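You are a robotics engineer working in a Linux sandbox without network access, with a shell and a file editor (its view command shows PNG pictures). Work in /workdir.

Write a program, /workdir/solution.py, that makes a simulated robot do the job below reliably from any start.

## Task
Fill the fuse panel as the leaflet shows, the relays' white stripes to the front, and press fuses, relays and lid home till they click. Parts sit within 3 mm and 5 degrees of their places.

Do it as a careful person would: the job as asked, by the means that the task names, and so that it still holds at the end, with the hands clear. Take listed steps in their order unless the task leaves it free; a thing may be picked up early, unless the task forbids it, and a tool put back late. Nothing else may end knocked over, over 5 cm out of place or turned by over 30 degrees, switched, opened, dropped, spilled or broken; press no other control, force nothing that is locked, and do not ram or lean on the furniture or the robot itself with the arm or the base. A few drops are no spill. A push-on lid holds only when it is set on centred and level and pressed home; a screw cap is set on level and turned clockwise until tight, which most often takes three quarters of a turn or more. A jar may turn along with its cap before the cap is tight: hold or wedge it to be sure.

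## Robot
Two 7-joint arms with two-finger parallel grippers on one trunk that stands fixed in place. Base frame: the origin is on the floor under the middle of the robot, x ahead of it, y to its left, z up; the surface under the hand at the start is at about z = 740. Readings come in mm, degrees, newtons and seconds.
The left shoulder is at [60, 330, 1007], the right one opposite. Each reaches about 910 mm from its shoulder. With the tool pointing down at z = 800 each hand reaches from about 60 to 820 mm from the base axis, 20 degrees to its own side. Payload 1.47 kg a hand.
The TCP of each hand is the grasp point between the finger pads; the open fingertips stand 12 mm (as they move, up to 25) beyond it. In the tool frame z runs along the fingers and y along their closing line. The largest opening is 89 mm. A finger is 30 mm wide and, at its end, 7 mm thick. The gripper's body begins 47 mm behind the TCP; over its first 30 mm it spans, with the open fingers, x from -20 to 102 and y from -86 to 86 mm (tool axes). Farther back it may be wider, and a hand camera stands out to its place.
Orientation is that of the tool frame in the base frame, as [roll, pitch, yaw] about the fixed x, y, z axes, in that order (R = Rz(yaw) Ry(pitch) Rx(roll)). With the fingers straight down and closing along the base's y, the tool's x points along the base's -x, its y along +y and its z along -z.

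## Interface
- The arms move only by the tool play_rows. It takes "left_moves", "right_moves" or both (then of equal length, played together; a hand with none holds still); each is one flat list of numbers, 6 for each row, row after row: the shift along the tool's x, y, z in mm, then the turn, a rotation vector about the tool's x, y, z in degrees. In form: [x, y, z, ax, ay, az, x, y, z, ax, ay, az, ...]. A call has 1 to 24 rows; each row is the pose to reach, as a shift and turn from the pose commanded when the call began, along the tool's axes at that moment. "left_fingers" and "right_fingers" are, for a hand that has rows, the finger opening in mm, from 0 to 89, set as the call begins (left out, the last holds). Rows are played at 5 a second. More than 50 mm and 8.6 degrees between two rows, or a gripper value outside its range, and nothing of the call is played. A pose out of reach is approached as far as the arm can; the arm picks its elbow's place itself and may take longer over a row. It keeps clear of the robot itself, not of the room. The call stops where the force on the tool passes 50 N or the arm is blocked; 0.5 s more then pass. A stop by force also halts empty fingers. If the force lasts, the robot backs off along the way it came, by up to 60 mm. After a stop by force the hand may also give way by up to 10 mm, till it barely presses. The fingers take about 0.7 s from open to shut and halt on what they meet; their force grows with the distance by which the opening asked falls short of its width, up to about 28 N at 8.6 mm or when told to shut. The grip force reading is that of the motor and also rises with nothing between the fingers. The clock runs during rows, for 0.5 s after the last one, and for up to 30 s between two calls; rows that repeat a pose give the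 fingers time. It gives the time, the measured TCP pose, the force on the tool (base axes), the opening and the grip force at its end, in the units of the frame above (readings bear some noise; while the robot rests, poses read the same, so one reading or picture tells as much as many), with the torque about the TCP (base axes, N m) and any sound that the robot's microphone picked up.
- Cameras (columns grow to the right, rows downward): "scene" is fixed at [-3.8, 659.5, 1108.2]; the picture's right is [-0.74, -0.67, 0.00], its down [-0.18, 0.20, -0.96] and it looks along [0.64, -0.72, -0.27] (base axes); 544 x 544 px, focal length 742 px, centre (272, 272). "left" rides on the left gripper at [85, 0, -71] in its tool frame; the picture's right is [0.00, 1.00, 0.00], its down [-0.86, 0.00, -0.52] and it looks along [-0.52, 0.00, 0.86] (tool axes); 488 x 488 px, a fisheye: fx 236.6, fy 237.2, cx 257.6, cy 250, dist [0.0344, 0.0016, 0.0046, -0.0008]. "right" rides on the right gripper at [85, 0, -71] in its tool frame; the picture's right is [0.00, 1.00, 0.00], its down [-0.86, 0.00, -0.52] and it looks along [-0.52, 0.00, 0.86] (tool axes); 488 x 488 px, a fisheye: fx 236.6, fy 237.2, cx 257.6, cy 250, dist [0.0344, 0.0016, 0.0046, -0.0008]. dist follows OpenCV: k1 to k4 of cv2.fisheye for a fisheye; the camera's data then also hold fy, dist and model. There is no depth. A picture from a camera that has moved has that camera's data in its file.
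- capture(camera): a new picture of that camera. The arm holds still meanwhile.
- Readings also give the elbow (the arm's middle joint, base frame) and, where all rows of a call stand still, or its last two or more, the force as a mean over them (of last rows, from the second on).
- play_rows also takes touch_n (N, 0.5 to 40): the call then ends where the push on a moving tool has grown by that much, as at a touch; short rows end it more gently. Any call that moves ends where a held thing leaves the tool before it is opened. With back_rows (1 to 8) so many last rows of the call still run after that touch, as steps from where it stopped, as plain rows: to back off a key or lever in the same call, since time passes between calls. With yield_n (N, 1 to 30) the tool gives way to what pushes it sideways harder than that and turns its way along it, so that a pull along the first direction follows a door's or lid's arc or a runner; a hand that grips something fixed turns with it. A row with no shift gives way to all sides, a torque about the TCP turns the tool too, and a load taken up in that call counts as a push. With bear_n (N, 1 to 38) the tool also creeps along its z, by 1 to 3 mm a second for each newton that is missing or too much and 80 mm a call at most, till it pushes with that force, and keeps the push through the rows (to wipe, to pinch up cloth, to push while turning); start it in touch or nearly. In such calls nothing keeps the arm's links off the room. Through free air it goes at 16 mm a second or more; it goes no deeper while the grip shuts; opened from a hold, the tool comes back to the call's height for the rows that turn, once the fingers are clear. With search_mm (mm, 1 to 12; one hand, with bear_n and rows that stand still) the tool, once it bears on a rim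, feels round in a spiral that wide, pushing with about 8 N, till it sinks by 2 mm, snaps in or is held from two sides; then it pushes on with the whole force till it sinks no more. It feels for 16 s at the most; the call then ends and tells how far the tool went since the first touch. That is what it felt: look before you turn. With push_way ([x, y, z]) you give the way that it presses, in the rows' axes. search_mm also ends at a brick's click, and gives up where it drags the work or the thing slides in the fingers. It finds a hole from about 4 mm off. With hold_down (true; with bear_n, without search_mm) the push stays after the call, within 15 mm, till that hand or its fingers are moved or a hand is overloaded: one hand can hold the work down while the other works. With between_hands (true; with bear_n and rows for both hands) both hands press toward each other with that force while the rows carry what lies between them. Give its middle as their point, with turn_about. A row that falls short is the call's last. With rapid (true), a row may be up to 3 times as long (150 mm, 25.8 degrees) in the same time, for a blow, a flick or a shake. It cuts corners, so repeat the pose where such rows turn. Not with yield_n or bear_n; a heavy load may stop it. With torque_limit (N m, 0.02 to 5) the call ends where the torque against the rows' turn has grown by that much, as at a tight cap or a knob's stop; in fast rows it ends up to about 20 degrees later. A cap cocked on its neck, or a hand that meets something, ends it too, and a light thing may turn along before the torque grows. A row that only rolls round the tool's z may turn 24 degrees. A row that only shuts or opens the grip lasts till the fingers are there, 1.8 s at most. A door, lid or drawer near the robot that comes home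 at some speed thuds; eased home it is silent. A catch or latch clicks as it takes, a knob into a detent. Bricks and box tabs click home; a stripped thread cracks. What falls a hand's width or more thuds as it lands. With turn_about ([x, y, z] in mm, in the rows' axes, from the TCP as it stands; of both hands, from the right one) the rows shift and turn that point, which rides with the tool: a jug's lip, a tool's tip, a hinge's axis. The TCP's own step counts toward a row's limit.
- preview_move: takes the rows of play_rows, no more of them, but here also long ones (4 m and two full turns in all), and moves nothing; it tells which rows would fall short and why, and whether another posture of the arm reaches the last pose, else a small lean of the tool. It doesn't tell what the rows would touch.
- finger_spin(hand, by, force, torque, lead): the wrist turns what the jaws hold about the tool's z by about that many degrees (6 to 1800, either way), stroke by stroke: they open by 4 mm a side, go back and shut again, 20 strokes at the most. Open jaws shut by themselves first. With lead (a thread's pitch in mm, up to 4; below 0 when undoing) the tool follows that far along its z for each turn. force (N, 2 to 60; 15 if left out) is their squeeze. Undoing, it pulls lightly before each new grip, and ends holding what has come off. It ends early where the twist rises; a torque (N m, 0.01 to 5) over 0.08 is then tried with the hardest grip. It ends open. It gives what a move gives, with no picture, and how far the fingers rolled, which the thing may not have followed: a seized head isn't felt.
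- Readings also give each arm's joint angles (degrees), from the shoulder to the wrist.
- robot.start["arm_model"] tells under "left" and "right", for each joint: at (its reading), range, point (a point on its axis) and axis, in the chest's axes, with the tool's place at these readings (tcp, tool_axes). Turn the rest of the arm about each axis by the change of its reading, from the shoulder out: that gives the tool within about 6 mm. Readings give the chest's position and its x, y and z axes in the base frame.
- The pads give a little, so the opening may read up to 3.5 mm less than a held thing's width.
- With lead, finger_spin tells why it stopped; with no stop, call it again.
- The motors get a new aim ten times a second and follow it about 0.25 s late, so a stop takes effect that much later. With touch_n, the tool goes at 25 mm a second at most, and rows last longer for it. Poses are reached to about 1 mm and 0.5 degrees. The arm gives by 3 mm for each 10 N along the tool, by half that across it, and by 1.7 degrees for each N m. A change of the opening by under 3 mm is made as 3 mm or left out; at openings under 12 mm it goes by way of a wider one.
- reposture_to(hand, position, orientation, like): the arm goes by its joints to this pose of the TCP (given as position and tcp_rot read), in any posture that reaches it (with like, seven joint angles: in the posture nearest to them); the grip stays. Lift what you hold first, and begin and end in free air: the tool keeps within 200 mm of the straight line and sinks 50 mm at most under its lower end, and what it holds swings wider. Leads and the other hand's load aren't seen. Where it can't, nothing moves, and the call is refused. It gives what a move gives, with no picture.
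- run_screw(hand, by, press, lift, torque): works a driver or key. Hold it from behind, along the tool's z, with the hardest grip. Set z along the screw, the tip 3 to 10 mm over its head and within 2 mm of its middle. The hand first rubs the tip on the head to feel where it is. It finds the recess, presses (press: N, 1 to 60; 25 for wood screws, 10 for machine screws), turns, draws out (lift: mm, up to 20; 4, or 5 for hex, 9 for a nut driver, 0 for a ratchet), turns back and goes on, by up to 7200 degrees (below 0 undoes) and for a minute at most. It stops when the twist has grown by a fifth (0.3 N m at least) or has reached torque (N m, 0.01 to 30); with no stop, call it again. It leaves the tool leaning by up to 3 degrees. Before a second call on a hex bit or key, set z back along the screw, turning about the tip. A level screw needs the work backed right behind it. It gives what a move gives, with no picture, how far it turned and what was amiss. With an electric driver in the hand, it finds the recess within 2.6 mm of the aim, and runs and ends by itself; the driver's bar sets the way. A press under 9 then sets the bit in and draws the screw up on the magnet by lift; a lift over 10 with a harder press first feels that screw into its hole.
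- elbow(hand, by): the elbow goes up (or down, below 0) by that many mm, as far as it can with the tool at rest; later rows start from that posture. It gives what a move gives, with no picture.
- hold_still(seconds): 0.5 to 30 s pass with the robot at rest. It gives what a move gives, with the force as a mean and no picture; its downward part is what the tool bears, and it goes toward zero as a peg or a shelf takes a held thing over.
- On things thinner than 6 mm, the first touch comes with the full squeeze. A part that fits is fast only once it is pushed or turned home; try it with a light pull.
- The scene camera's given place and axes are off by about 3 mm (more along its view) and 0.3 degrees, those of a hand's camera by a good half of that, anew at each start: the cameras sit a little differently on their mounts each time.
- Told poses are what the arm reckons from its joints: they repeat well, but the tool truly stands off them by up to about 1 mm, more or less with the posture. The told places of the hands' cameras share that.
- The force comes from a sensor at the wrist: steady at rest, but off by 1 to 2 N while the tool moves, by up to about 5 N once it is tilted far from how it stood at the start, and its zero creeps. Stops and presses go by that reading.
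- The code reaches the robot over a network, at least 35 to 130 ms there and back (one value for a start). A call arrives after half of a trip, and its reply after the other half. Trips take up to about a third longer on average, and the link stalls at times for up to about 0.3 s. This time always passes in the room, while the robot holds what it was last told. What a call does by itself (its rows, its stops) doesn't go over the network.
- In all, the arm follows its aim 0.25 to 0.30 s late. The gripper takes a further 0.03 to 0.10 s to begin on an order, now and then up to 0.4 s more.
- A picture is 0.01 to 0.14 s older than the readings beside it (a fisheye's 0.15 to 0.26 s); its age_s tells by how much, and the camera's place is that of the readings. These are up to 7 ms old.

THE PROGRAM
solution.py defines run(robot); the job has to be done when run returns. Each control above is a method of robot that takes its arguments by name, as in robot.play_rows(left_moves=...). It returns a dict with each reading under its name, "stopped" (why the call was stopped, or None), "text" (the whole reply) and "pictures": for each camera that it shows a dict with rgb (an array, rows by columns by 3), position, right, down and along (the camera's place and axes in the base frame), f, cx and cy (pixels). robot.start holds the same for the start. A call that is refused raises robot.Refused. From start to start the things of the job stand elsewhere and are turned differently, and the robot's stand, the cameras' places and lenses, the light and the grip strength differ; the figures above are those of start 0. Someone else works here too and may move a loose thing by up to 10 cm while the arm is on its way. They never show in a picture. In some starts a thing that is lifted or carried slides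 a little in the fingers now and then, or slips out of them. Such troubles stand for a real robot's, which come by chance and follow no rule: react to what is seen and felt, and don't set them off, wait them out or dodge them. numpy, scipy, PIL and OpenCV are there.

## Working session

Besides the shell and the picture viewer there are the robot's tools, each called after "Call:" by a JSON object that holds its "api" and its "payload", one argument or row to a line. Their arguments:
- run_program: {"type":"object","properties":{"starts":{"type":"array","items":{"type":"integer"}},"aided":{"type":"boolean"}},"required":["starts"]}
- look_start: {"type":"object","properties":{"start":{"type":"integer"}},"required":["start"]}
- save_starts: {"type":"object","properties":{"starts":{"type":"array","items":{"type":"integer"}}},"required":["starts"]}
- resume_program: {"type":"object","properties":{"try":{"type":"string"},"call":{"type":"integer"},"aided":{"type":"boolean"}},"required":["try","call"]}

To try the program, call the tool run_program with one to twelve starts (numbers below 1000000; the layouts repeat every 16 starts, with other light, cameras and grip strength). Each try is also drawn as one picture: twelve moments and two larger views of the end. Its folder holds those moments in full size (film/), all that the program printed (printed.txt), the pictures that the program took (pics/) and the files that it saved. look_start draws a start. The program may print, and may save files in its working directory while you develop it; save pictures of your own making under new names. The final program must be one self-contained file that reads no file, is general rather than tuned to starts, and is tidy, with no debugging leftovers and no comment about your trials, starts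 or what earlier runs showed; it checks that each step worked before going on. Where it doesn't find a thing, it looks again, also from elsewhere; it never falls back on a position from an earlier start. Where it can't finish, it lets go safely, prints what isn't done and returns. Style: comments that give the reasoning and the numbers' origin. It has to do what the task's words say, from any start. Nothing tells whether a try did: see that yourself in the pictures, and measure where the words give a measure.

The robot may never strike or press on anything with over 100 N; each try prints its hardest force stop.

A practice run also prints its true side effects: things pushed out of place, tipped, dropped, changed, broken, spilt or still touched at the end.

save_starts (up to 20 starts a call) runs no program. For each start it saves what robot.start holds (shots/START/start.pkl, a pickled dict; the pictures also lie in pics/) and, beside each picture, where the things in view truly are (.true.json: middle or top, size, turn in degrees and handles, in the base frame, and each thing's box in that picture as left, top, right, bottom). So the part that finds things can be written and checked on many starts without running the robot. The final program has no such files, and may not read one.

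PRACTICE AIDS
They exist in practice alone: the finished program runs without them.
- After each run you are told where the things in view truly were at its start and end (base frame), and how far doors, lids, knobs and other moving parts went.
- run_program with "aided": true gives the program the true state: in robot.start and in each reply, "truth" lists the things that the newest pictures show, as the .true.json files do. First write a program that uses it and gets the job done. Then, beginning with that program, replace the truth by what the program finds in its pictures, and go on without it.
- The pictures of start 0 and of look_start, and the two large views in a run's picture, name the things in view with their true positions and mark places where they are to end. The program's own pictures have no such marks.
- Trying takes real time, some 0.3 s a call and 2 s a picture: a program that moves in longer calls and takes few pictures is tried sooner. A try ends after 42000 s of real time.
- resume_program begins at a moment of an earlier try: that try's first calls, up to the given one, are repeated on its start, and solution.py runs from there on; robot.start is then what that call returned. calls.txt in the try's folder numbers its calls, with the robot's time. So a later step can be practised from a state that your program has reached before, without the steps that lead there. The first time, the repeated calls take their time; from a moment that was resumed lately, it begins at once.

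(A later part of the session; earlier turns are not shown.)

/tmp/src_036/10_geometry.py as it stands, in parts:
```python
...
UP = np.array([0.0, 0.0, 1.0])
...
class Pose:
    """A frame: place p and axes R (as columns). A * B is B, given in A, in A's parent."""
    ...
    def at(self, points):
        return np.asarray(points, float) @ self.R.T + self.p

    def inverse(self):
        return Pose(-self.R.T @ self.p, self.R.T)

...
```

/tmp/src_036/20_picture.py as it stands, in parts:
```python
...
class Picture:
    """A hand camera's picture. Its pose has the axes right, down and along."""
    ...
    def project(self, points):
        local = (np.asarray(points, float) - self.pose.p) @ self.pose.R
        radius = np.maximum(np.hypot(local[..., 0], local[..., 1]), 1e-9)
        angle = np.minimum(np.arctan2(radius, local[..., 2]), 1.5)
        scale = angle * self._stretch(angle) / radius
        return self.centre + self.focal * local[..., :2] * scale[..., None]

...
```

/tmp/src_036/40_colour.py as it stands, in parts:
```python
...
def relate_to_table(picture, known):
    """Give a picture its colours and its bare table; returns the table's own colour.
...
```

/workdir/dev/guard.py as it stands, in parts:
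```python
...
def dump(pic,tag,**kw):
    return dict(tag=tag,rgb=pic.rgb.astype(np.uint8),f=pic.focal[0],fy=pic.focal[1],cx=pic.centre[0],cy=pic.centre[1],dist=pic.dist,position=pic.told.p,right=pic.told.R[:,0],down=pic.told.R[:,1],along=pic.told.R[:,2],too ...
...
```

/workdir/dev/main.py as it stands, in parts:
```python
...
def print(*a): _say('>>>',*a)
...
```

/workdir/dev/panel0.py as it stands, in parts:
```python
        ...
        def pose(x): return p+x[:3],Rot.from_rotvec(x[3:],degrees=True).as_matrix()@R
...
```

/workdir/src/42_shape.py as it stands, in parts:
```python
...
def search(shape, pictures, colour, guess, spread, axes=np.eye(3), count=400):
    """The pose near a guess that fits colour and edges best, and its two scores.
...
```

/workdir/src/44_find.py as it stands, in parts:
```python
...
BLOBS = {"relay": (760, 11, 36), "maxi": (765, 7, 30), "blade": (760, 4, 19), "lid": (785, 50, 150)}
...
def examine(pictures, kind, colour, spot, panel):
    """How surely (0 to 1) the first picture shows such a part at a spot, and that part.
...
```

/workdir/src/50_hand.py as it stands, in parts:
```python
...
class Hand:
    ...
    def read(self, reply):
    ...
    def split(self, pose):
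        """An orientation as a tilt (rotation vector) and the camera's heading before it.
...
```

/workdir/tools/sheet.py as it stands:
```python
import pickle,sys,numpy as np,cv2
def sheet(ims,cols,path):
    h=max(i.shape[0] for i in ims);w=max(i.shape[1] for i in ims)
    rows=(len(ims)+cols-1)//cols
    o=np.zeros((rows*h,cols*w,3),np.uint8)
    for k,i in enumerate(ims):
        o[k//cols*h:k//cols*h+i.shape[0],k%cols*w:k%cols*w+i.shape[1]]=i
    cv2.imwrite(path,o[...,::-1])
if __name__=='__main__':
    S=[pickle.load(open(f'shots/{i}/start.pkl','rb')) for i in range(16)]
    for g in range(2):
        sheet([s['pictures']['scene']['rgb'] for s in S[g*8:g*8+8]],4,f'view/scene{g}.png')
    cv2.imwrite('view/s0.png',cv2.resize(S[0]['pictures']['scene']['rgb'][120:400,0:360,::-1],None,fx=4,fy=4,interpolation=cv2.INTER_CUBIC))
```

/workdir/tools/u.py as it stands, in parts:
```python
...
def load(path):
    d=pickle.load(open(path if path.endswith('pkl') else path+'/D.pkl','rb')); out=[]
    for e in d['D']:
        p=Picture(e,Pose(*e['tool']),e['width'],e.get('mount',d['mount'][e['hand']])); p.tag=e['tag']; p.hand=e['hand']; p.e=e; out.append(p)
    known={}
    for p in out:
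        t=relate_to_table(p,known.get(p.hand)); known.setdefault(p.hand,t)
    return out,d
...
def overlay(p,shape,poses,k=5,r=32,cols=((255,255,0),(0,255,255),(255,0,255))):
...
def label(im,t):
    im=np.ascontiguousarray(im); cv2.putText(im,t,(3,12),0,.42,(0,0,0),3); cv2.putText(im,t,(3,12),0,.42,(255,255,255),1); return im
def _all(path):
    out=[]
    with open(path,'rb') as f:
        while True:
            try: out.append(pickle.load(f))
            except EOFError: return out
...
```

```bash
cd /workdir; sed -n 175,225p runs/038_start204/trace.txt | cut -c1-330; echo; sed -n 60,72p runs/038_start201/trace.txt | cut -c1-330
```

```text
[3038 3492s] examine [692, 693, 694] 530 -452 (1.6 1.5) sure 1.00 at 521.7 -450.3 753.6 yaw 26 tilt 90 | err -0.3 0.7 -0.4 yaw -65.0 tilt 90
[3051 3512s] picked #697 right lean -30 head -64 (2.4) w 28.1 at 522.2 -449.6 753.9 yaw 23 tilt 90 | err 0.2 0.4 -28.1 yaw 32.0 tilt 90 q -26 34 2 99 19 72 30
[3058 3527s] put down 570 -470 lean 60 head -15 q -59 34 49 153 14 -60 -29
[3073 3544s] examine [698, 699, 700] 570 -470 (2.1 1.7) sure 1.00 at 570.9 -470.1 758.2 yaw -16 tilt 0 | err -0.1 0.9 -0.8 yaw -16.0 tilt 0
[3080 3557s] picked #701 right lean 10 head 74 (2.7) w 28.1 at 570.7 -470.4 758.2 yaw -16 tilt 0 | err -0.3 0.6 -28.8 yaw -16.0 tilt 0 q -29 24 10 114 9 44 -100
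[3084 3563s] >>> black relay: DROP carry
[3084 3563s]   lost at 564 -412 841 right 
[3105 3586s] examine [703, 704, 705] 514 -447 (1.6 1.5) sure 1.00 at 511.9 -445.8 754.1 yaw 27 tilt 90 | err -0.1 0.2 0.1 yaw 124.0 tilt 90
[3118 3606s] picked #708 right lean -30 head -63 (2.4) w 28.1 at 512.0 -444.6 753.8 yaw 26 tilt 90 | err -0.0 0.4 -28.2 yaw 21.0 tilt 90 q -25 32 0 101 19 72 29
[3122 3615s]    ! right right hand out of reach, approached as far as the arm can: row 6 (row 6: joint 5 at its end (1 is at the shoulder); short by 5.0 mm and 0.0 degrees) at 448 -431 793 lean 60 head -14 q -86 -73 112 164 175 50 -95 elbow 87 -41 1074
[3123 3616s]    ! right right hand out of reach, approached as far as the arm can: row 6 (row 6: joint 5 at its end (1 is at the shoulder); short by 3.0 mm and 1.0 degrees) at 449 -431 787 lean 59 head -15 q -88 -69 112 163 176 50 -99 elbow 102 -48 1093
[3123 3616s] >>> black relay: the table is not where it should be set down
[3130 3629s] put down 465 -435 lean 55 head -15 q -78 -50 83 164 149 35 -106
[3144 3643s] examine [709, 710, 711] 463 -433 (2.1 1.7) sure 1.00 at 463.9 -433.9 759.0 yaw 166 tilt 0 | err -0.1 1.1 0.0 yaw 166.0 tilt 0
[3151 3657s] picked #712 right lean 10 head -104 (2.4) w 28.1 at 463.7 -433.9 758.8 yaw 166 tilt 0 | err 0.7 1.1 -28.2 yaw 166.0 tilt 0 q -108 -51 96 135 53 54 57
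[3155 3665s] measure #713 (2.3) tip moved 0.9 0.0 0.6 turn 0.0 0.7 -0.0 at 539.9 -179.8 835.9 yaw -90 tilt 1 | err -0.1 0.2 -0.1 yaw -90.0 tilt 0
[3164 3680s] >>> black relay: the right hand does not get to [ 717. -179.  833.]
[3172 3696s] put down 570 -190 lean 9 head 15 q 15 13 1 122 -0 36 0
[3188 3716s] examine [714, 715, 716] 592 -184 (1.7 1.6) sure 1.00 at 594.2 -183.9 754.9 yaw 105 tilt 90 | err -0.8 0.1 0.9 yaw -75.0 tilt 90
[3201 3735s] picked #719 right lean 5 head 15 (2.6) w 28.1 at 595.2 -183.9 754.5 yaw 105 tilt 90 | err 0.2 0.1 -27.5 yaw -75.0 tilt 90 q 16 26 -1 113 1 37 -1
[3208 3748s] put down 535 -190 lean 5 head 76 q 6 11 9 123 4 44 -64
[3222 3763s] examine [720, 721, 722] 535 -192 (1.7 1.5) sure 1.00 at 533.6 -196.0 753.6 yaw 168 tilt 90 | err -0.4 -0.0 -0.4 yaw -14.0 tilt 90
[3235 3784s] picked #725 right lean -30 head 78 (2.4) w 28.1 at 533.6 -196.7 753.4 yaw 167 tilt 90 | err -1.4 -0.7 -28.6 yaw -12.0 tilt 90 q 17 33 12 101 -31 71 -34
[3242 3799s] put down 535 -260 lean 60 head -22 q 20 1 1 149 -117 42 149
[3257 3816s] examine [726, 727, 728] 535 -260 (1.8 1.3) sure 1.00 at 535.7 -260.0 758.6 yaw -111 tilt 0 | err -0.3 0.0 -0.4 yaw -112.0 tilt 0
[3264 3828s] picked #729 right lean 10 head -21 (2.5) w 28.1 at 534.8 -259.7 758.5 yaw -112 tilt 0 | err -0.2 0.3 -28.5 yaw -111.0 tilt 0 q 14 12 -4 134 -11 26 40
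[3268 3832s] measure #730 (2.2) tip moved 0.6 0.0 0.5 turn 0.1 0.2 -0.1 at 540.0 -179.4 835.6 yaw -90 tilt 0 | err -0.0 0.6 -1.4 yaw -90.0 tilt 0
[3273 3839s]    # stops so far: 1, the hardest at 79 N ['install', '_seat2', 'seat', 'travel', 'move']
[3273 3839s]    ! right stopped in row 2 (right hand): the force on the tool passed its limit at 79 N (the readings are from after the stop); the commanded pose is now the measured one at 718 -180 830 lean 10 head -0 q 13 42 1 83 -5 46 16 elbow 288 -278 1192
[3274 3840s] >>> black relay: the right hand was stopped: stopped in row 2 (right hand): the force on the tool passed its limit at 79 N (the readings are from after the stop); the commanded pose is now the measured one
[3281 3854s] put down 570 -190 lean 10 head 15 q 9 13 6 123 -3 35 2
[3298 3875s] examine [731, 732, 733] 591 -183 (1.6 1.6) sure 1.00 at 592.8 -183.2 755.2 yaw 106 tilt 90 | err -1.2 0.8 1.2 yaw -75.0 tilt 90
[3311 3894s] picked #736 right lean 5 head 16 (2.6) w 28.1 at 593.5 -183.1 754.7 yaw 105 tilt 90 | err 0.5 -0.1 -28.3 yaw -74.0 tilt 90 q 11 26 4 113 -2 37 1
[3318 3908s] put down 535 -190 lean 5 head 76 q 0 11 15 123 2 44 -63
[3332 3923s] examine [737, 738, 739] 535 -192 (1.7 1.5) sure 1.00 at 533.8 -195.9 753.9 yaw 167 tilt 90 | err -0.2 0.1 -0.1 yaw -14.0 tilt 90
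[3345 3943s] picked #742 right lean -30 head 78 (2.3) w 28.4 at 533.3 -196.7 753.7 yaw 167 tilt 90 | err -0.7 0.3 -28.3 yaw -12.0 tilt 90 q 14 34 16 101 -33 72 -32
[3352 3958s] put down 535 -260 lean 60 head -22 q 16 1 5 149 -117 41 149
[3368 3976s] examine [743, 744, 745] 535 -260 (1.8 1.4) sure 1.00 at 535.4 -259.1 758.1 yaw -111 tilt 0 | err 0.4 0.9 -0.9 yaw -112.0 tilt 0
[3375 3988s] picked #746 right lean 10 head -21 (2.5) w 28.1 at 534.4 -259.2 758.1 yaw -112 tilt 0 | err -1.6 0.8 -29.9 yaw -111.0 tilt 0 q 14 12 -4 134 -10 26 39
[3379 3992s] measure #747 (2.3) tip moved 0.6 0.0 0.4 turn -0.1 0.6 0.1 at 539.4 -179.6 836.6 yaw -90 tilt 1 | err -0.6 0.4 -1.4 yaw -90.0 tilt 1
[3383 3998s]    # stops so far: 2, the hardest at 109 N ['install', '_seat2', 'seat', 'travel', 'move']
[3383 3998s]    ! right stopped in row 2 (right hand): the force on the tool passed its limit at 109 N (the readings are from after the stop); the commanded pose is now the measured one at 709 -176 812 lean 7 head 0 q 12 43 2 83 -4 48 16 elbow 292 -277 1185
[3384 3999s] >>> black relay: the right hand was stopped: stopped in row 2 (right hand): the force on the tool passed its limit at 109 N (the readings are from after the stop); the commanded pose is now the measured one
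[3391 4014s] put down 570 -190 lean 7 head 15 q 9 14 6 120 -2 39 2
[3407 4033s] examine [748, 749, 750] 566 -189 (2.0 1.6) sure 1.00 at 567.3 -189.8 758.8 yaw -75 tilt 0 | err 0.3 1.2 -0.2 yaw -75.0 tilt 0
[3414 4045s] picked #751 right lean 10 head 15 (2.5) w 28.1 at 566.6 -190.1 758.3 yaw -75 tilt 0 | err -0.4 -0.1 -28.7 yaw -75.0 tilt 0 q 12 18 4 125 -3 27 2
[3415 4046s] >>> black relay: it slipped out of the fingers
[3415 4046s]   lost at 566 -190 836 right stopped in row 4 (right hand): the held thing left the tool; the commanded pose is now the measured one
[3431 4068s] examine [752, 753, 754] 568 -190 (2.0 1.6) sure 1.00 at 568.4 -189.2 758.9 yaw -75 tilt 0 | err 0.4 0.8 -0.1 yaw -75.0 tilt 0
[3438 4079s] picked #755 right lean 10 head 15 (2.5) w 28.1 at 567.7 -189.8 758.4 yaw -75 tilt 0 | err -0.3 0.2 -26.6 yaw -75.0 tilt 1 q 13 18 2 125 -2 27 1
[3442 4083s] measure #756 (2.2) tip moved 0.4 -0.1 0.6 turn -0.0 0.0 0.0 at 540.2 -180.0 834.7 yaw -90 tilt 0 | err 0.2 1.0 -0.3 yaw -90.0 tilt 0

[847 1089s] examine [172, 173, 174] 697 -28 (0.8 0.8) sure 0.00 at 697.2 -37.5 769.1 yaw -87 tilt 180 | err 41.2 91.5 -25.9 yaw -90.0 tilt 0
[862 1105s] examine [175, 176, 177] 642 -75 (1.1 1.0) sure 0.00 at 642.5 -84.9 755.1 yaw -177 tilt 90 | err -13.5 44.1 -39.9 yaw -90.0 tilt 0
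[877 1122s] examine [178, 179, 180] 808 -190 (1.1 1.1) sure 0.15 at 806.3 -191.6 753.2 yaw 101 tilt 90 | err 150.3 -62.6 -41.8 yaw -90.0 tilt 0
[892 1138s] examine [181, 182, 183] 740 -230 (1.0 0.8) sure 0.00 at 731.5 -227.3 752.7 yaw 90 tilt 90 | err 75.5 -98.3 -42.3 yaw -90.0 tilt 0
[907 1154s] examine [184, 185, 186] 736 -38 (1.1 1.0) sure 0.00 at 731.6 -34.0 752.6 yaw 91 tilt 90 | err 75.6 95.0 -42.4 yaw -90.0 tilt 0
[922 1171s] examine [187, 188, 189] 641 -30 (1.1 0.8) sure 0.00 at 642.4 -39.4 750.5 yaw 179 tilt 90 | err -13.6 89.6 -44.5 yaw -90.0 tilt 0
[958 1225s] picked #197 right lean 15 head 20 (1.7 1.8 1.6) w 27.2 at 806.1 -192.9 753.0 yaw 110 tilt 90 | err 150.1 -63.9 -42.0 yaw -90.0 tilt 0 q 10 64 0 55 2 47 -12
[959 1226s]    # stops so far: 1, the hardest at 64 N ['g', 'put_down', 'travel', 'rise', 'move']
[959 1226s]    ! right stopped in row 3 (right hand): the force on the tool passed its limit at 64 N (the readings are from after the stop); the commanded pose is now the measured one at 807 -190 774 lean 14 head 20 q 10 64 0 54 2 48 -11 elbow 342 -280 1087
[960 1228s] >>> black relay: the right hand was stopped: stopped in row 3 (right hand): the force on the tool passed its limit at 64 N (the readings are from after the stop); the commanded pose is now the measured one
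[961 1229s]    ! right stopped in row 5 (right hand): the force on the tool passed its limit at 61 N (the readings are from after the stop); the commanded pose is now the measured one at 807 -190 775 lean 14 head 19 q 10 65 -0 53 2 49 -9 elbow 342 -278 1085
[962 1231s] >>> While clearing the right hand: the right hand was stopped: stopped in row 5 (right hand): the force on the tool passed its limit at 61 N (the readings are from after the stop); the commanded pose is now the measured one
[963 1232s]    ! right stopped in row 5 (right hand): the force on the tool passed its limit at 61 N (the readings are from after the stop); the commanded pose is now the measured one at 807 -190 775 lean 13 head 18 q 11 65 -1 52 1 50 -8 elbow 343 -276 1083
```

```bash
cd /workdir; grep -l "slipped" runs/03[0-7]*/trace.txt; grep -h -B3 -A3 "lost at" runs/03[0-7]*/trace.txt | cut -c1-200 | head -90
```

```text
runs/032_start9/trace.txt
runs/035_start10/trace.txt
runs/035_start4/trace.txt
runs/036_start103/trace.txt
runs/036_start104/trace.txt
runs/036_start106/trace.txt
[301 406s] examine [49, 50, 51] 638 -348 (2.1 2.0) sure 1.00 at 637.9 -341.7 754.1 yaw -5 tilt 90 | err 0.9 0.3 0.1 yaw 85.0 tilt 90
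[312 425s] picked #54 right lean 5 head -95 (2.5) w 28.0 at 637.2 -342.9 753.9 yaw -3 tilt 90 | err 0.2 -0.9 -27.1 yaw 172.0 tilt 90 q -15 34 18 101 -20 49 108
[314 428s] >>> green relay: it slipped out of the fingers
[314 428s]   lost at 632 -358 839 right heard: thud; stopped in row 5 (right hand): the held thing left the tool; the commanded pose is now the measured one
[329 443s] examine [56, 57, 58] 583 -303 (2.0 2.0) sure 1.00 at 590.2 -304.2 755.1 yaw -96 tilt 90 | err 1.2 -0.2 1.1 yaw 157.0 tilt 90
[339 459s] picked #61 right lean 5 head -6 (2.5) w 28.4 at 590.1 -304.6 754.5 yaw -95 tilt 90 | err 1.1 -0.6 -27.5 yaw 58.0 tilt 90 q -33 26 38 119 -27 38 28
[346 473s] put down 535 -295 lean 5 head -56 q -31 10 38 127 -14 44 72
--
[1021 1249s] examine [133, 134] 760 -460 (1.7) sure 1.00 at 768.5 -440.4 771.7 yaw -106 tilt 0 | err 0.5 0.6 -0.3 yaw -106.0 tilt 0
[1027 1259s] picked #135 right lean 10 head -16 (1.2) w 70.0 at 768.0 -441.3 771.8 yaw -106 tilt 0 | err -1.0 -2.3 -27.2 yaw -106.0 tilt 0 q -24 53 25 66 -25 55 20
[1029 1264s] >>> black lid: it slipped out of the fingers
[1029 1264s]   lost at 490 -131 847 right stopped in row 15 (right hand): the held thing left the tool; the commanded pose is now the measured one
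[1033 1267s] examine [136, 137] 485 -136 (1.7) sure 1.00 at 485.6 -127.0 771.8 yaw -90 tilt 0 | err 0.6 1.0 -0.2 yaw -90.0 tilt 0
[1039 1277s] picked #138 right lean 10 head 0 (1.2) w 70.0 at 485.3 -127.3 771.9 yaw -90 tilt 0 | err 0.3 -0.3 -27.1 yaw -90.0 tilt 0 q -13 9 40 135 -21 30 42
[1042 1279s] measure #139 (1.2 1.2) tip moved -0.1 -1.0 0.1 turn 0.5 0.0 0.1 at 490.3 -129.4 858.3 yaw -90 tilt 1 | err 0.3 0.6 0.3 yaw -90.0 tilt 1
--
[175 235s] examine [33, 34, 35] 532 -191 (1.3 1.1) sure 0.74 at 532.9 -195.1 752.8 yaw 166 tilt 90 | err -0.1 -0.1 -1.2 yaw -103.0 tilt 90
[188 255s] picked #38 right lean -30 head 76 (2.1) w 28.1 at 533.2 -195.0 753.6 yaw 166 tilt 90 | err 0.2 0.0 -29.4 yaw -142.0 tilt 90 q 26 33 2 101 -25 69 -35
[189 257s] >>> grey relay: it slipped out of the fingers
[189 257s]   lost at 535 -190 842 right stopped in row 6 (right hand): the held thing left the tool; the commanded pose is now the measured one
[205 277s] examine [39, 40, 41] 541 -168 (1.3 1.3) sure 0.76 at 541.4 -162.4 751.9 yaw -13 tilt 90 | err 1.4 6.6 -7.1 yaw 77.0 tilt 180
[223 305s] picked #45 right lean -30 head -102 (1.7 1.7) w 28.1 at 541.5 -161.1 752.5 yaw -11 tilt 90 | err 1.5 7.9 -34.5 yaw 78.0 tilt 180 q 22 19 -12 127 59 38 63
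[230 322s] put down 570 -120 lean 60 head 22 q 94 26 -69 137 164 29 -142
[246 341s] examine [46, 47, 48] 566 -122 (1.4 1.2) sure 0.74 at 563.1 -122.3 753.1 yaw 113 tilt 90 | err -0.9 0.7 -0.9 yaw 23.0 tilt 90
[259 360s] picked #51 right lean 5 head 23 (1.6) w 28.1 at 564.0 -122.4 753.2 yaw 113 tilt 90 | err -0.0 0.6 -28.8 yaw -39.0 tilt 90 q 33 25 -11 115 7 36 -5
[261 365s] >>> grey relay: it slipped out of the fingers
[261 365s]   lost at 571 -190 838 right heard: thud; stopped in row 13 (right hand): the held thing left the tool; the commanded pose is now the measured one
[278 387s] examine [52, 53, 54] 573 -188 (1.4 1.2) sure 0.67 at 572.9 -192.5 753.3 yaw -161 tilt 90 | err -0.1 -0.5 -0.7 yaw 119.0 tilt 90
[292 402s] examine [55, 56, 57] 601 -289 (2.2 1.8) sure 0.00 at 600.9 -284.3 759.4 yaw -85 tilt 0 | err 27.9 -92.3 5.4 yaw 119.0 tilt 90
[306 416s] examine [58, 59, 60] 600 -284 (2.2 1.8) sure 0.00 at 600.7 -284.4 759.1 yaw -85 tilt 0 | err 27.7 -92.4 5.1 yaw 119.0 tilt 90
--
[830 1042s] picked #144 right lean -0 head -45 (3.0) w 29.2 at 548.7 -132.0 744.6 yaw 46 tilt 90 | err -0.3 0.0 -28.4 yaw -133.0 tilt 90 q 24 27 -4 112 3 42 62
[840 1059s] measure #145 (3.2) tip moved 4.8 -0.2 5.8 turn 0.0 14.0 0.1 at 542.3 -105.7 815.7 yaw -90 tilt 14 | err -0.7 0.3 -2.3 yaw -90.0 tilt 12
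[841 1060s] >>> green maxi: it slipped out of the fingers
[841 1060s]   lost at 677 -104 824 right stopped in row 6 (right hand): the held thing left the tool; the commanded pose is now the measured one
[858 1084s] examine [146, 147, 148] 654 -92 (1.8 1.5) sure 0.47 at 661.8 -93.2 785.1 yaw -167 tilt 0
[858 1084s] survey 1
[916 1154s] examine [161, 162, 163] 657 -92 (1.9 1.6) sure 0.51 at 662.3 -93.2 787.2 yaw -167 tilt 0
--
[399 519s] examine [48, 49, 50] 762 256 (2.7 1.6) sure 1.00 at 763.4 265.3 763.7 yaw -101 tilt 0 | err -0.6 0.3 -0.3 yaw -99.0 tilt 0
[407 533s] picked #51 left lean 10 head -11 (3.0) w 29.3 at 763.9 265.4 763.5 yaw -99 tilt 0 | err -0.1 0.4 -28.5 yaw -100.0 tilt 0 q 14 50 -14 71 15 50 -13
[409 538s] >>> blue maxi: it slipped out of the fingers
[409 538s]   lost at 540 -103 837 left stopped in row 16 (left hand): the held thing left the tool; the commanded pose is now the measured one
[424 559s] examine [52, 53, 54] 543 -58 (2.4 1.4) sure 1.00 at 549.7 -53.4 743.9 yaw -94 tilt 90 | err -0.3 0.6 -0.1 yaw -93.0 tilt 90
[438 582s] picked #57 right lean -0 head -4 (2.8) w 29.3 at 550.1 -53.8 743.8 yaw -94 tilt 90 | err 0.1 -0.8 -28.2 yaw -94.0 tilt 90 q 26 27 5 111 -4 42 37
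[445 596s] put down 500 -50 lean 0 head 60 q 17 14 15 118 -5 48 -25
--
[352 409s] examine [42, 43, 44] 683 204 (2.6 1.5) sure 1.00 at 677.2 197.2 764.1 yaw -127 tilt 0 | err -2.8 -2.8 0.1 yaw -127.0 tilt 0
[360 423s] picked #45 left lean 10 head -37 (3.1) w 29.3 at 677.7 198.3 764.0 yaw -128 tilt 0 | err -2.3 -0.7 -28.0 yaw -127.0 tilt 0 q 7 35 4 96 3 40 -28
[362 427s] >>> blue maxi: it slipped out of the fingers
[362 427s]   lost at 489 -106 840 left stopped in row 13 (left hand): the held thing left the tool; the commanded pose is now the measured one
[377 448s] examine [46, 47, 48] 508 -108 (2.4 1.3) sure 1.00 at 503.8 -108.1 744.2 yaw 92 tilt 90 | err -0.2 -0.1 0.2 yaw -88.0 tilt 90
[385 464s] picked #49 right lean -0 head 2 (3.0) w 29.3 at 503.5 -108.4 744.1 yaw 92 tilt 90 | err -0.5 -0.4 -28.9 yaw -88.0 tilt 90 q 23 24 3 116 -2 40 24
[395 479s] measure #50 (2.9) tip moved 1.7 0.0 0.8 turn -0.0 5.1 0.0 at 489.8 -105.1 821.0 yaw -90 tilt 5 | err -1.2 -0.1 -1.0 yaw -90.0 tilt 3
--
[237 295s] picked #33 right lean 22 head 13 (2.7) w 29.2 at 735.1 67.9 763.4 yaw -76 tilt 0 | err -0.9 0.9 -29.6 yaw -76.0 tilt 0 q 20 64 25 54 -38 48 36
[241 301s] measure #34 (2.7) tip moved 0.7 -0.0 0.5 turn 0.0 -1.2 -0.0 at 490.8 -205.3 833.5 yaw -90 tilt 1 | err 0.8 -0.3 2.5 yaw -90.0 tilt 0
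[242 302s] >>> green maxi: it slipped out of the fingers
[242 302s]   lost at 596 -206 838 right stopped in row 4 (right hand): the held thing left the tool; the commanded pose is now the measured one
[257 320s] examine [35, 36, 37] 564 -204 (2.3 1.6) sure 1.00 at 556.5 -203.2 742.9 yaw 91 tilt 90 | err -0.5 -0.2 -1.1 yaw -90.0 tilt 90
[259 326s] >>> green maxi: the fingers met something on the way down
[276 348s] examine [38, 39, 40] 561 -205 (2.3 1.6) sure 1.00 at 557.0 -203.1 743.9 yaw 90 tilt 90 | err -0.0 -0.1 -0.1 yaw -90.0 tilt 90
--
[99 145s] examine [18, 19, 20] 533 -262 (1.2 1.2) sure 1.00 at 532.2 -265.5 754.0 yaw 159 tilt 90 | err -0.8 -0.5 0.0 yaw -112.0 tilt 90
[112 165s] picked #23 right lean 5 head 69 (1.5) w 27.9 at 532.7 -264.2 753.9 yaw 158 tilt 90 | err 0.7 0.8 -28.1 yaw 174.0 tilt 90 q -48 27 56 127 -28 39 -43
[114 169s] >>> grey relay: it slipped out of the fingers
[114 169s]   lost at 465 -260 839 right heard: thud; stopped in row 9 (right hand): the held thing left the tool; the commanded pose is now the measured one
[128 185s] examine [24, 25, 26] 478 -264 (1.2 1.2) sure 1.00 at 475.1 -265.9 753.5 yaw 115 tilt 90 | err -1.9 0.1 -0.5 yaw -157.0 tilt 90
[141 204s] picked #29 right lean 5 head 25 (1.3) w 27.9 at 474.5 -265.5 753.3 yaw 113 tilt 90 | err -2.5 0.5 -28.7 yaw -56.0 tilt 90 q -55 13 62 142 -20 28 -2
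[148 219s] put down 535 -260 lean 5 head -52 q -99 -30 105 124 33 50 38
```

```bash
cd /workdir; cat > tools/ds.py <<'EOF'
# builds /tmp/ds.pkl: distinct examine cases (pictures by index) with the truth near the spot
exec(open('/workdir/tools/u.py').read())
import re
out=[]
for d in sorted(sum([glob.glob('/workdir/runs/%s*'%p) for p in sys.argv[1:]],[])):
    n=d.split('/')[-1]; E=_all(d+'/P.pkl'); seen={}; step=None
    for l in open(d+'/trace.txt'):
        if '=====' in l: step=l.split()[3:5]
        m=re.search(r'examine \[([\d, ]+)\] (\S+) (\S+) .*sure ([\d.]+)',l)
        if not m or step[0]=='lid': continue
        ks=[int(k) for k in m.group(1).split(',')]; spot=np.array([float(m.group(2)),float(m.group(3)),BLOBS[step[0]][0]])
        T=[t for k in ks for t in E[k]['truth'] or [] if t['name'].startswith(step[1]+' '+step[0])]
        t=min(T,key=lambda t:np.linalg.norm((t['centre']-spot)[:2])) if T else None
        if t and np.linalg.norm((t['centre']-spot)[:2])>32: t=None
        key=(tuple(step),)+(tuple((np.array(t['centre'])/3).round())+(round(t['tilt']/8),) if t else tuple((spot[:2]/25).round()))
        if key in seen: continue
        seen[key]=1
        out.append(dict(run=n,ks=ks,E=[E[k] for k in ks],spot=spot,kind=step[0],colour=step[1],t=t,was=float(m.group(4))))
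pickle.dump(out,open('/workdir/tools/ds.pkl','wb'))
print(len(out),sum(c['t'] is not None for c in out)); print(next(c['t'] for c in out if c['t'] and 20<c['t']['tilt']<70))
from collections import Counter
print(sorted(Counter((c['kind'],int(round(c['t']['tilt']/5)*5),int(round(c['t']['centre'][2]/2)*2)) for c in out if c['t']).items()))
EOF
python3 tools/ds.py 035 036 038; ls -la tools/ds.pkl
```

```text
664 470
{'name': 'yellow blade fuse', 'centre': [621.0, -18.0, 748.0], 'size': [19.0, 5.0, 19.0], 'yaw': -90.0, 'tilt': 30, 'foot_top_z': [739.0, 758.0]}
[(('blade', 0, 756), 121), (('blade', 0, 788), 1), (('blade', 5, 788), 2), (('blade', 10, 748), 1), (('blade', 30, 748), 1), (('blade', 90, 744), 31), (('blade', 90, 750), 4), (('blade', 90, 756), 2), (('blade', 90, 764), 1), (('blade', 90, 780), 3), (('blade', 180, 750), 2), (('blade', 180, 764), 1), (('maxi', 0, 764), 40), (('maxi', 15, 756), 1), (('maxi', 50, 788), 1), (('maxi', 90, 744), 30), (('maxi', 90, 756), 11), (('maxi', 90, 776), 7), (('maxi', 90, 780), 1), (('maxi', 135, 756), 1), (('maxi', 180, 756), 3), (('relay', 0, 760), 99), (('relay', 10, 816), 18), (('relay', 10, 830), 1), (('relay', 10, 832), 2), (('relay', 90, 754), 77), (('relay', 90, 756), 1), (('relay', 90, 790), 2), (('relay', 180, 760), 5)]
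-rw-r--r-- 1 agent agent 615176241 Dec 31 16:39 tools/ds.pkl
```

```bash
cd /workdir; df -h . | tail -1; cat > tools/ds2.py <<'EOF'
import pickle,numpy as np
D=pickle.load(open('/workdir/tools/ds.pkl','rb')); r=np.random.default_rng(0)
from collections import Counter
def cls(c):
    t=c['t']
    if not t: return 'neg'
    k=(c['kind'],int(round(t['tilt']/5)*5),t['centre'][2])
    if k[1]==0 and k[2]<766: return 'usual'
    if k[1]==90 and (k[2]<746 or k[0]=='relay' and k[2]<758): return 'lying'
    return 'odd'
G={}
for c in D: G.setdefault(cls(c),[]).append(c)
odd=[]
for c in G['odd']:
    if not any(o['run']==c['run'] and o['colour']==c['colour'] and o['kind']==c['kind'] and np.linalg.norm(np.subtract(o['t']['centre'],c['t']['centre']))<(25 if c['t']['centre'][2]>805 else 8) and abs(o['t']['tilt']-c['t']['tilt'])<10 for o in odd): odd.append(c)
G['odd']=odd
for k,n in (('usual',60),('lying',60),('neg',100)): G[k]=[G[k][i] for i in sorted(r.permutation(len(G[k]))[:n])]
for k in G: pickle.dump(G[k],open('/workdir/tools/ds_%s.pkl'%k,'wb')); print(k,len(G[k]))
EOF
python3 tools/ds2.py; rm tools/ds.pkl
cat > tools/ev.py <<'EOF'
exec(open('/workdir/tools/u.py').read())
import time
def pics(c):
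    P=[]
    for e in c['E']:
        e=dict(e); e['rgb']=cv2.imdecode(np.frombuffer(e['rgb'],np.uint8),1)
        p=Picture(e,Pose(*e['tool']),e['width'],e['mount']); relate_to_table(p,e['table']); p.e=e; P.append(p)
    return P
def cen(part): return part.pose.at(UP*(part.shape.height-part.shape.pins)/2)
def tilt(part): return np.degrees(np.arccos(np.clip(part.pose.R[2,2],-1,1)))
def ds(name): return pickle.load(open('/workdir/tools/ds_%s.pkl'%name,'rb'))
def tile(ims,n,path='/tmp/o.png'):
    ims=ims+[np.zeros_like(ims[0])]*(-len(ims)%n)
    cv2.imwrite(path,np.vstack([np.hstack(ims[i:i+n]) for i in range(0,len(ims),n)])[...,::-1])
if __name__=='__main__' and len(sys.argv)>1:
    D=ds(sys.argv[1]); idx=[int(a) for a in sys.argv[2].split(',')] if len(sys.argv)>2 else range(len(D)); ims=[]; bad=0; t0=time.time()
    for i in idx:
        c=D[i]; P=pics(c); pn=Pose(*P[0].e['panel']); t=c['t']
        sure,part=examine(P,c['kind'],c['colour'],c['spot'],pn)
        ok=(sure>.5 and np.linalg.norm(cen(part)-t['centre'])<3.5 and abs(tilt(part)-t['tilt'])<12) if t else sure<.14
        bad+=not ok
        if not ok or len(sys.argv)>2:
            print(i,c['run'][-3:],c['colour'],c['kind'],'sure %.2f'%sure,'pn',pn.inverse().at(part.middle).round(),'tilt %.0f'%tilt(part),*(['true',t['tilt'],t['centre'][2],'err',(cen(part)-t['centre']).round(1)] if t else []),getattr(part,'note',''))
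            ims+=[label(overlay(p,part.shape,[part.pose],k=3,r=30),'%d'%i) for p in (P+P)[:3]]
    print('bad',bad,'of',len(idx),'%.0fs'%(time.time()-t0))
    if ims: tile(ims[:108],9)
EOF
python3 tools/ev.py odd
```

```text
/dev/vda        252G   11G   71G  14% /
lying 60
neg 100
odd 46
usual 60
2 200 grey relay sure 0.00 pn [-49. -47. -24.] tilt 90 true 90 790.0 err [-11.6  19.7 -38. ] 
6 200 red blade sure 1.00 pn [-282. -113.  -15.] tilt 0 true 90 764.0 err [-2.5 -5.9 -5.9] 
7 200 red blade sure 0.79 pn [ -10. -105.  -27.] tilt 180 true 90 750.0 err [-0.9  0.8  2.2] 
8 200 yellow blade sure 0.88 pn [-104.  -97.  -26.] tilt 180 true 90 750.0 err [0.9 0.1 3.6] 
13 202 yellow blade sure 1.00 pn [-12. -68. -27.] tilt 180 true 30 748.0 err [ 0.7 -0.1  4.7] 
17 203 grey relay sure 0.00 pn [ 319. -161.  -12.] tilt 0 true 11 815.0 err [ 30.3  -3.7 -56.4] 
18 203 grey relay sure 0.00 pn [ 299. -290.   24.] tilt 180 true 10 815.0 err [30.3 -5.4 -9. ] 
19 203 grey relay sure 0.00 pn [ 121. -132.   25.] tilt 180 true 11 815.0 err [31.   9.3 -8.2] 
20 203 grey relay sure 0.00 pn [ 97. -47. -24.] tilt 90 true 10 815.0 err [ 37.6   8.7 -62.6] 
21 203 grey relay sure 0.00 pn [ 214. -221.   25.] tilt 180 true 11 831.0 err [ 38.9   3.6 -24.2] 
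22 203 green maxi sure 0.66 pn [ 41. -72. -23.] tilt 180 true 90 755.0 err [-1.  10.3  4.1] 
23 203 green maxi sure 0.00 pn [ 57. -67. -23.] tilt 180 true 90 755.0 err [0.3 3.8 4.1] 
25 203 orange blade sure 1.00 pn [-50. -64. -24.] tilt 180 true 12 749.0 err [2.  0.6 6.2] 
27 204 green maxi sure 0.52 pn [74.  6. 13.] tilt 90 true 52 787.0 err [-0.7 -0.   2.2] 
28 204 blue maxi sure 0.71 pn [ 75. -64. -12.] tilt 0 true 13 757.0 err [3.2 0.  1.2] 
29 205 grey relay sure 0.23 pn [ -61. -182.  -23.] tilt 180 true 180 759.0 err [-0.4 -0.4 -0. ] 
31 205 green maxi sure 1.00 pn [ 74. -74. -31.] tilt 90 true 137 756.0 err [  3.2  -0.1 -10.6] 
32 206 grey relay sure 0.39 pn [-212. -180.  -24.] tilt 180 true 180 759.0 err [ 0.5 -0.6 -1.3] 
33 206 green maxi sure 1.00 pn [-203.   45.   -5.] tilt 0 true 90 775.0 err [  0.2   3.1 -10.3] 
34 206 green maxi sure 1.00 pn [-211.   43.   -6.] tilt 0 true 90 775.0 err [ -0.4   3.3 -11.2] 
35 206 green maxi sure 0.91 pn [-118. -100.  -22.] tilt 180 true 90 755.0 err [ 9.1 -4.7  5.4] 
36 206 green maxi sure 0.97 pn [-114.  -93.  -22.] tilt 180 true 90 755.0 err [ 9.6 -4.2  5.5] 
37 206 green maxi sure 0.80 pn [-121. -141.  -23.] tilt 180 true 90 755.0 err [ 3.7 -1.3  4.3] 
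38 206 blue maxi sure 0.16 pn [ 40. -69. -22.] tilt 180 true 90 755.0 err [0.4 3.6 5.5] 
39 207 grey relay sure 0.00 pn [336. -87. -11.] tilt 0 true 12 815.0 err [ 32.2  -0.5 -55.7] 
41 207 orange blade sure 1.00 pn [-245.  -74.  -16.] tilt 0 true 180 764.0 err [-0.1  0.4 -7.7] 
42 207 orange blade sure 0.00 pn [ -58. -118.  -30.] tilt 180 true 180 750.0 err [ 3.1  5.8 -0.8] 
44 207 blue blade sure 1.00 pn [ 76. -66. -28.] tilt 180 true 90 750.0 err [0.2 0.9 1.3] 
45 207 blue blade sure 1.00 pn [  89. -117.  -27.] tilt 180 true 90 750.0 err [-1.2  0.9  2.3] 
bad 29 of 46 65s
```

View /tmp/o.png

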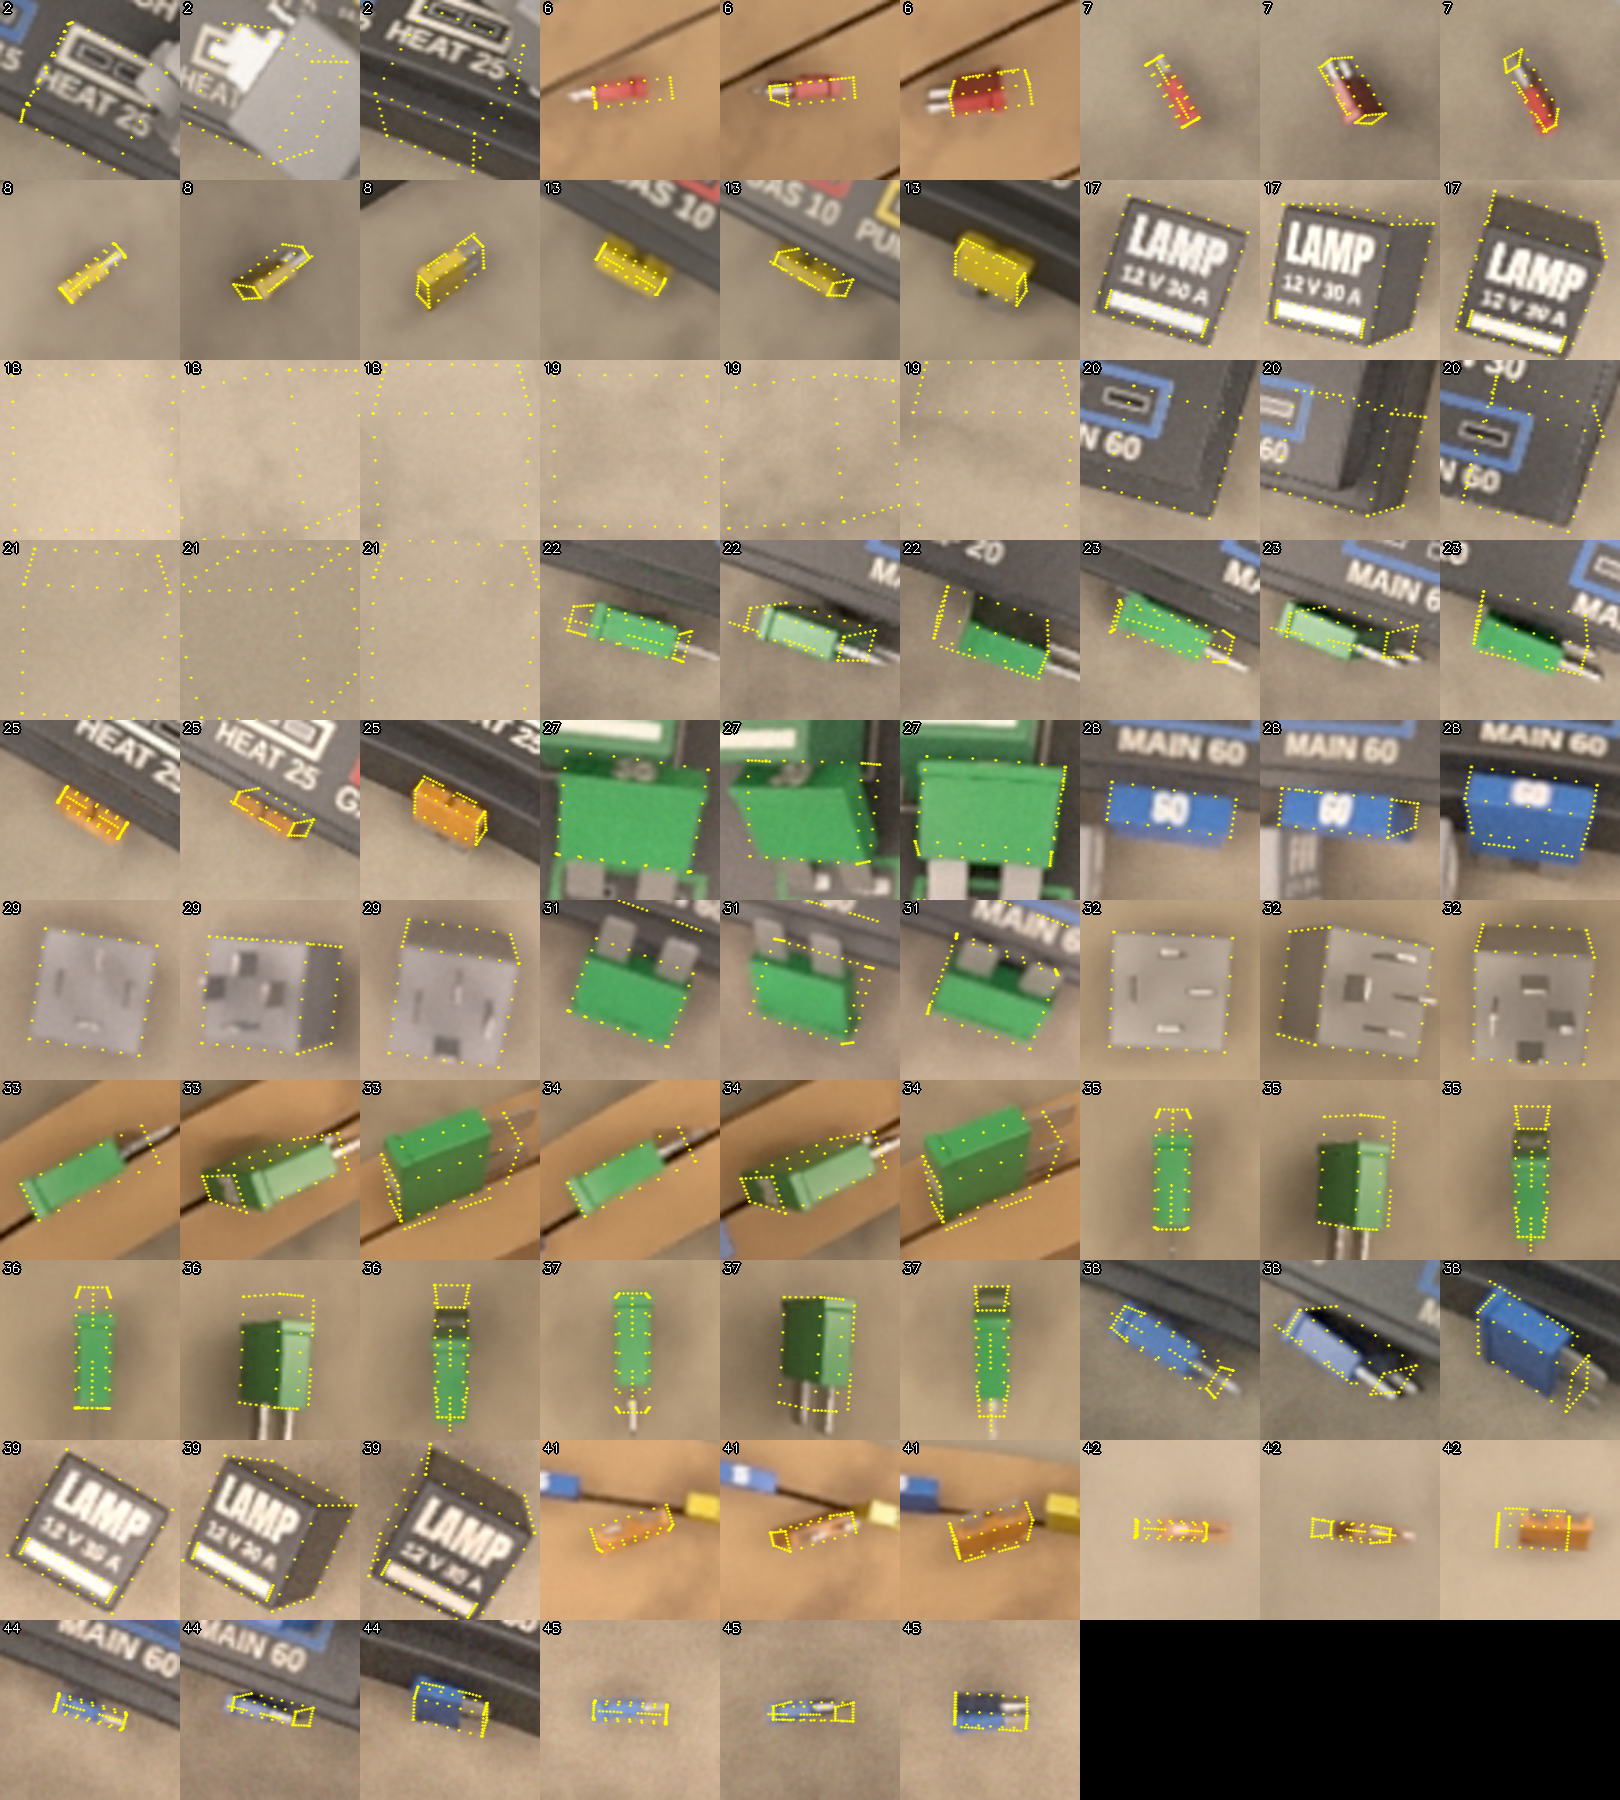

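```bash
cd /workdir; cat > /tmp/v.py <<'EOF'
__name__='x'; exec(open('/workdir/tools/ev.py').read())
ims=[]
for n in ('038_start200','038_start201','038_start204','038_start205','038_start202','038_start206'):
    R=Run(n); seen=[]
    for k,e in enumerate(R.E):
        if not e['step'] or e['step'][0]!='relay' or e['step'][1]=='green' or not e['tag'].endswith('inspect') or e['load']: continue
        for t in e['truth'] or []:
            if t['name'].startswith(e['step'][1]+' relay') and 780<t['centre'][2]<805 and np.linalg.norm((e['position']-t['centre'])[:2])<100:
                c=np.array(t['centre']); key=(e['step'][1],tuple(c.round()))
                if sum(s==key for s in seen)>=3: continue
                seen.append(key); p=R[k]; u=np.clip(p.project(c).round().astype(int),60,428)
                ims.append(label(gam(up(p.rgb[u[1]-60:u[1]+60,u[0]-60:u[0]+60],2.2),.75),'%s #%d z%.0f t%d'%(n[9:],k,c[2],t['tilt'])))
    del R
print(len(ims)); tile(ims[:24],6)
EOF
python3 /tmp/v.py
```

```text
12
```

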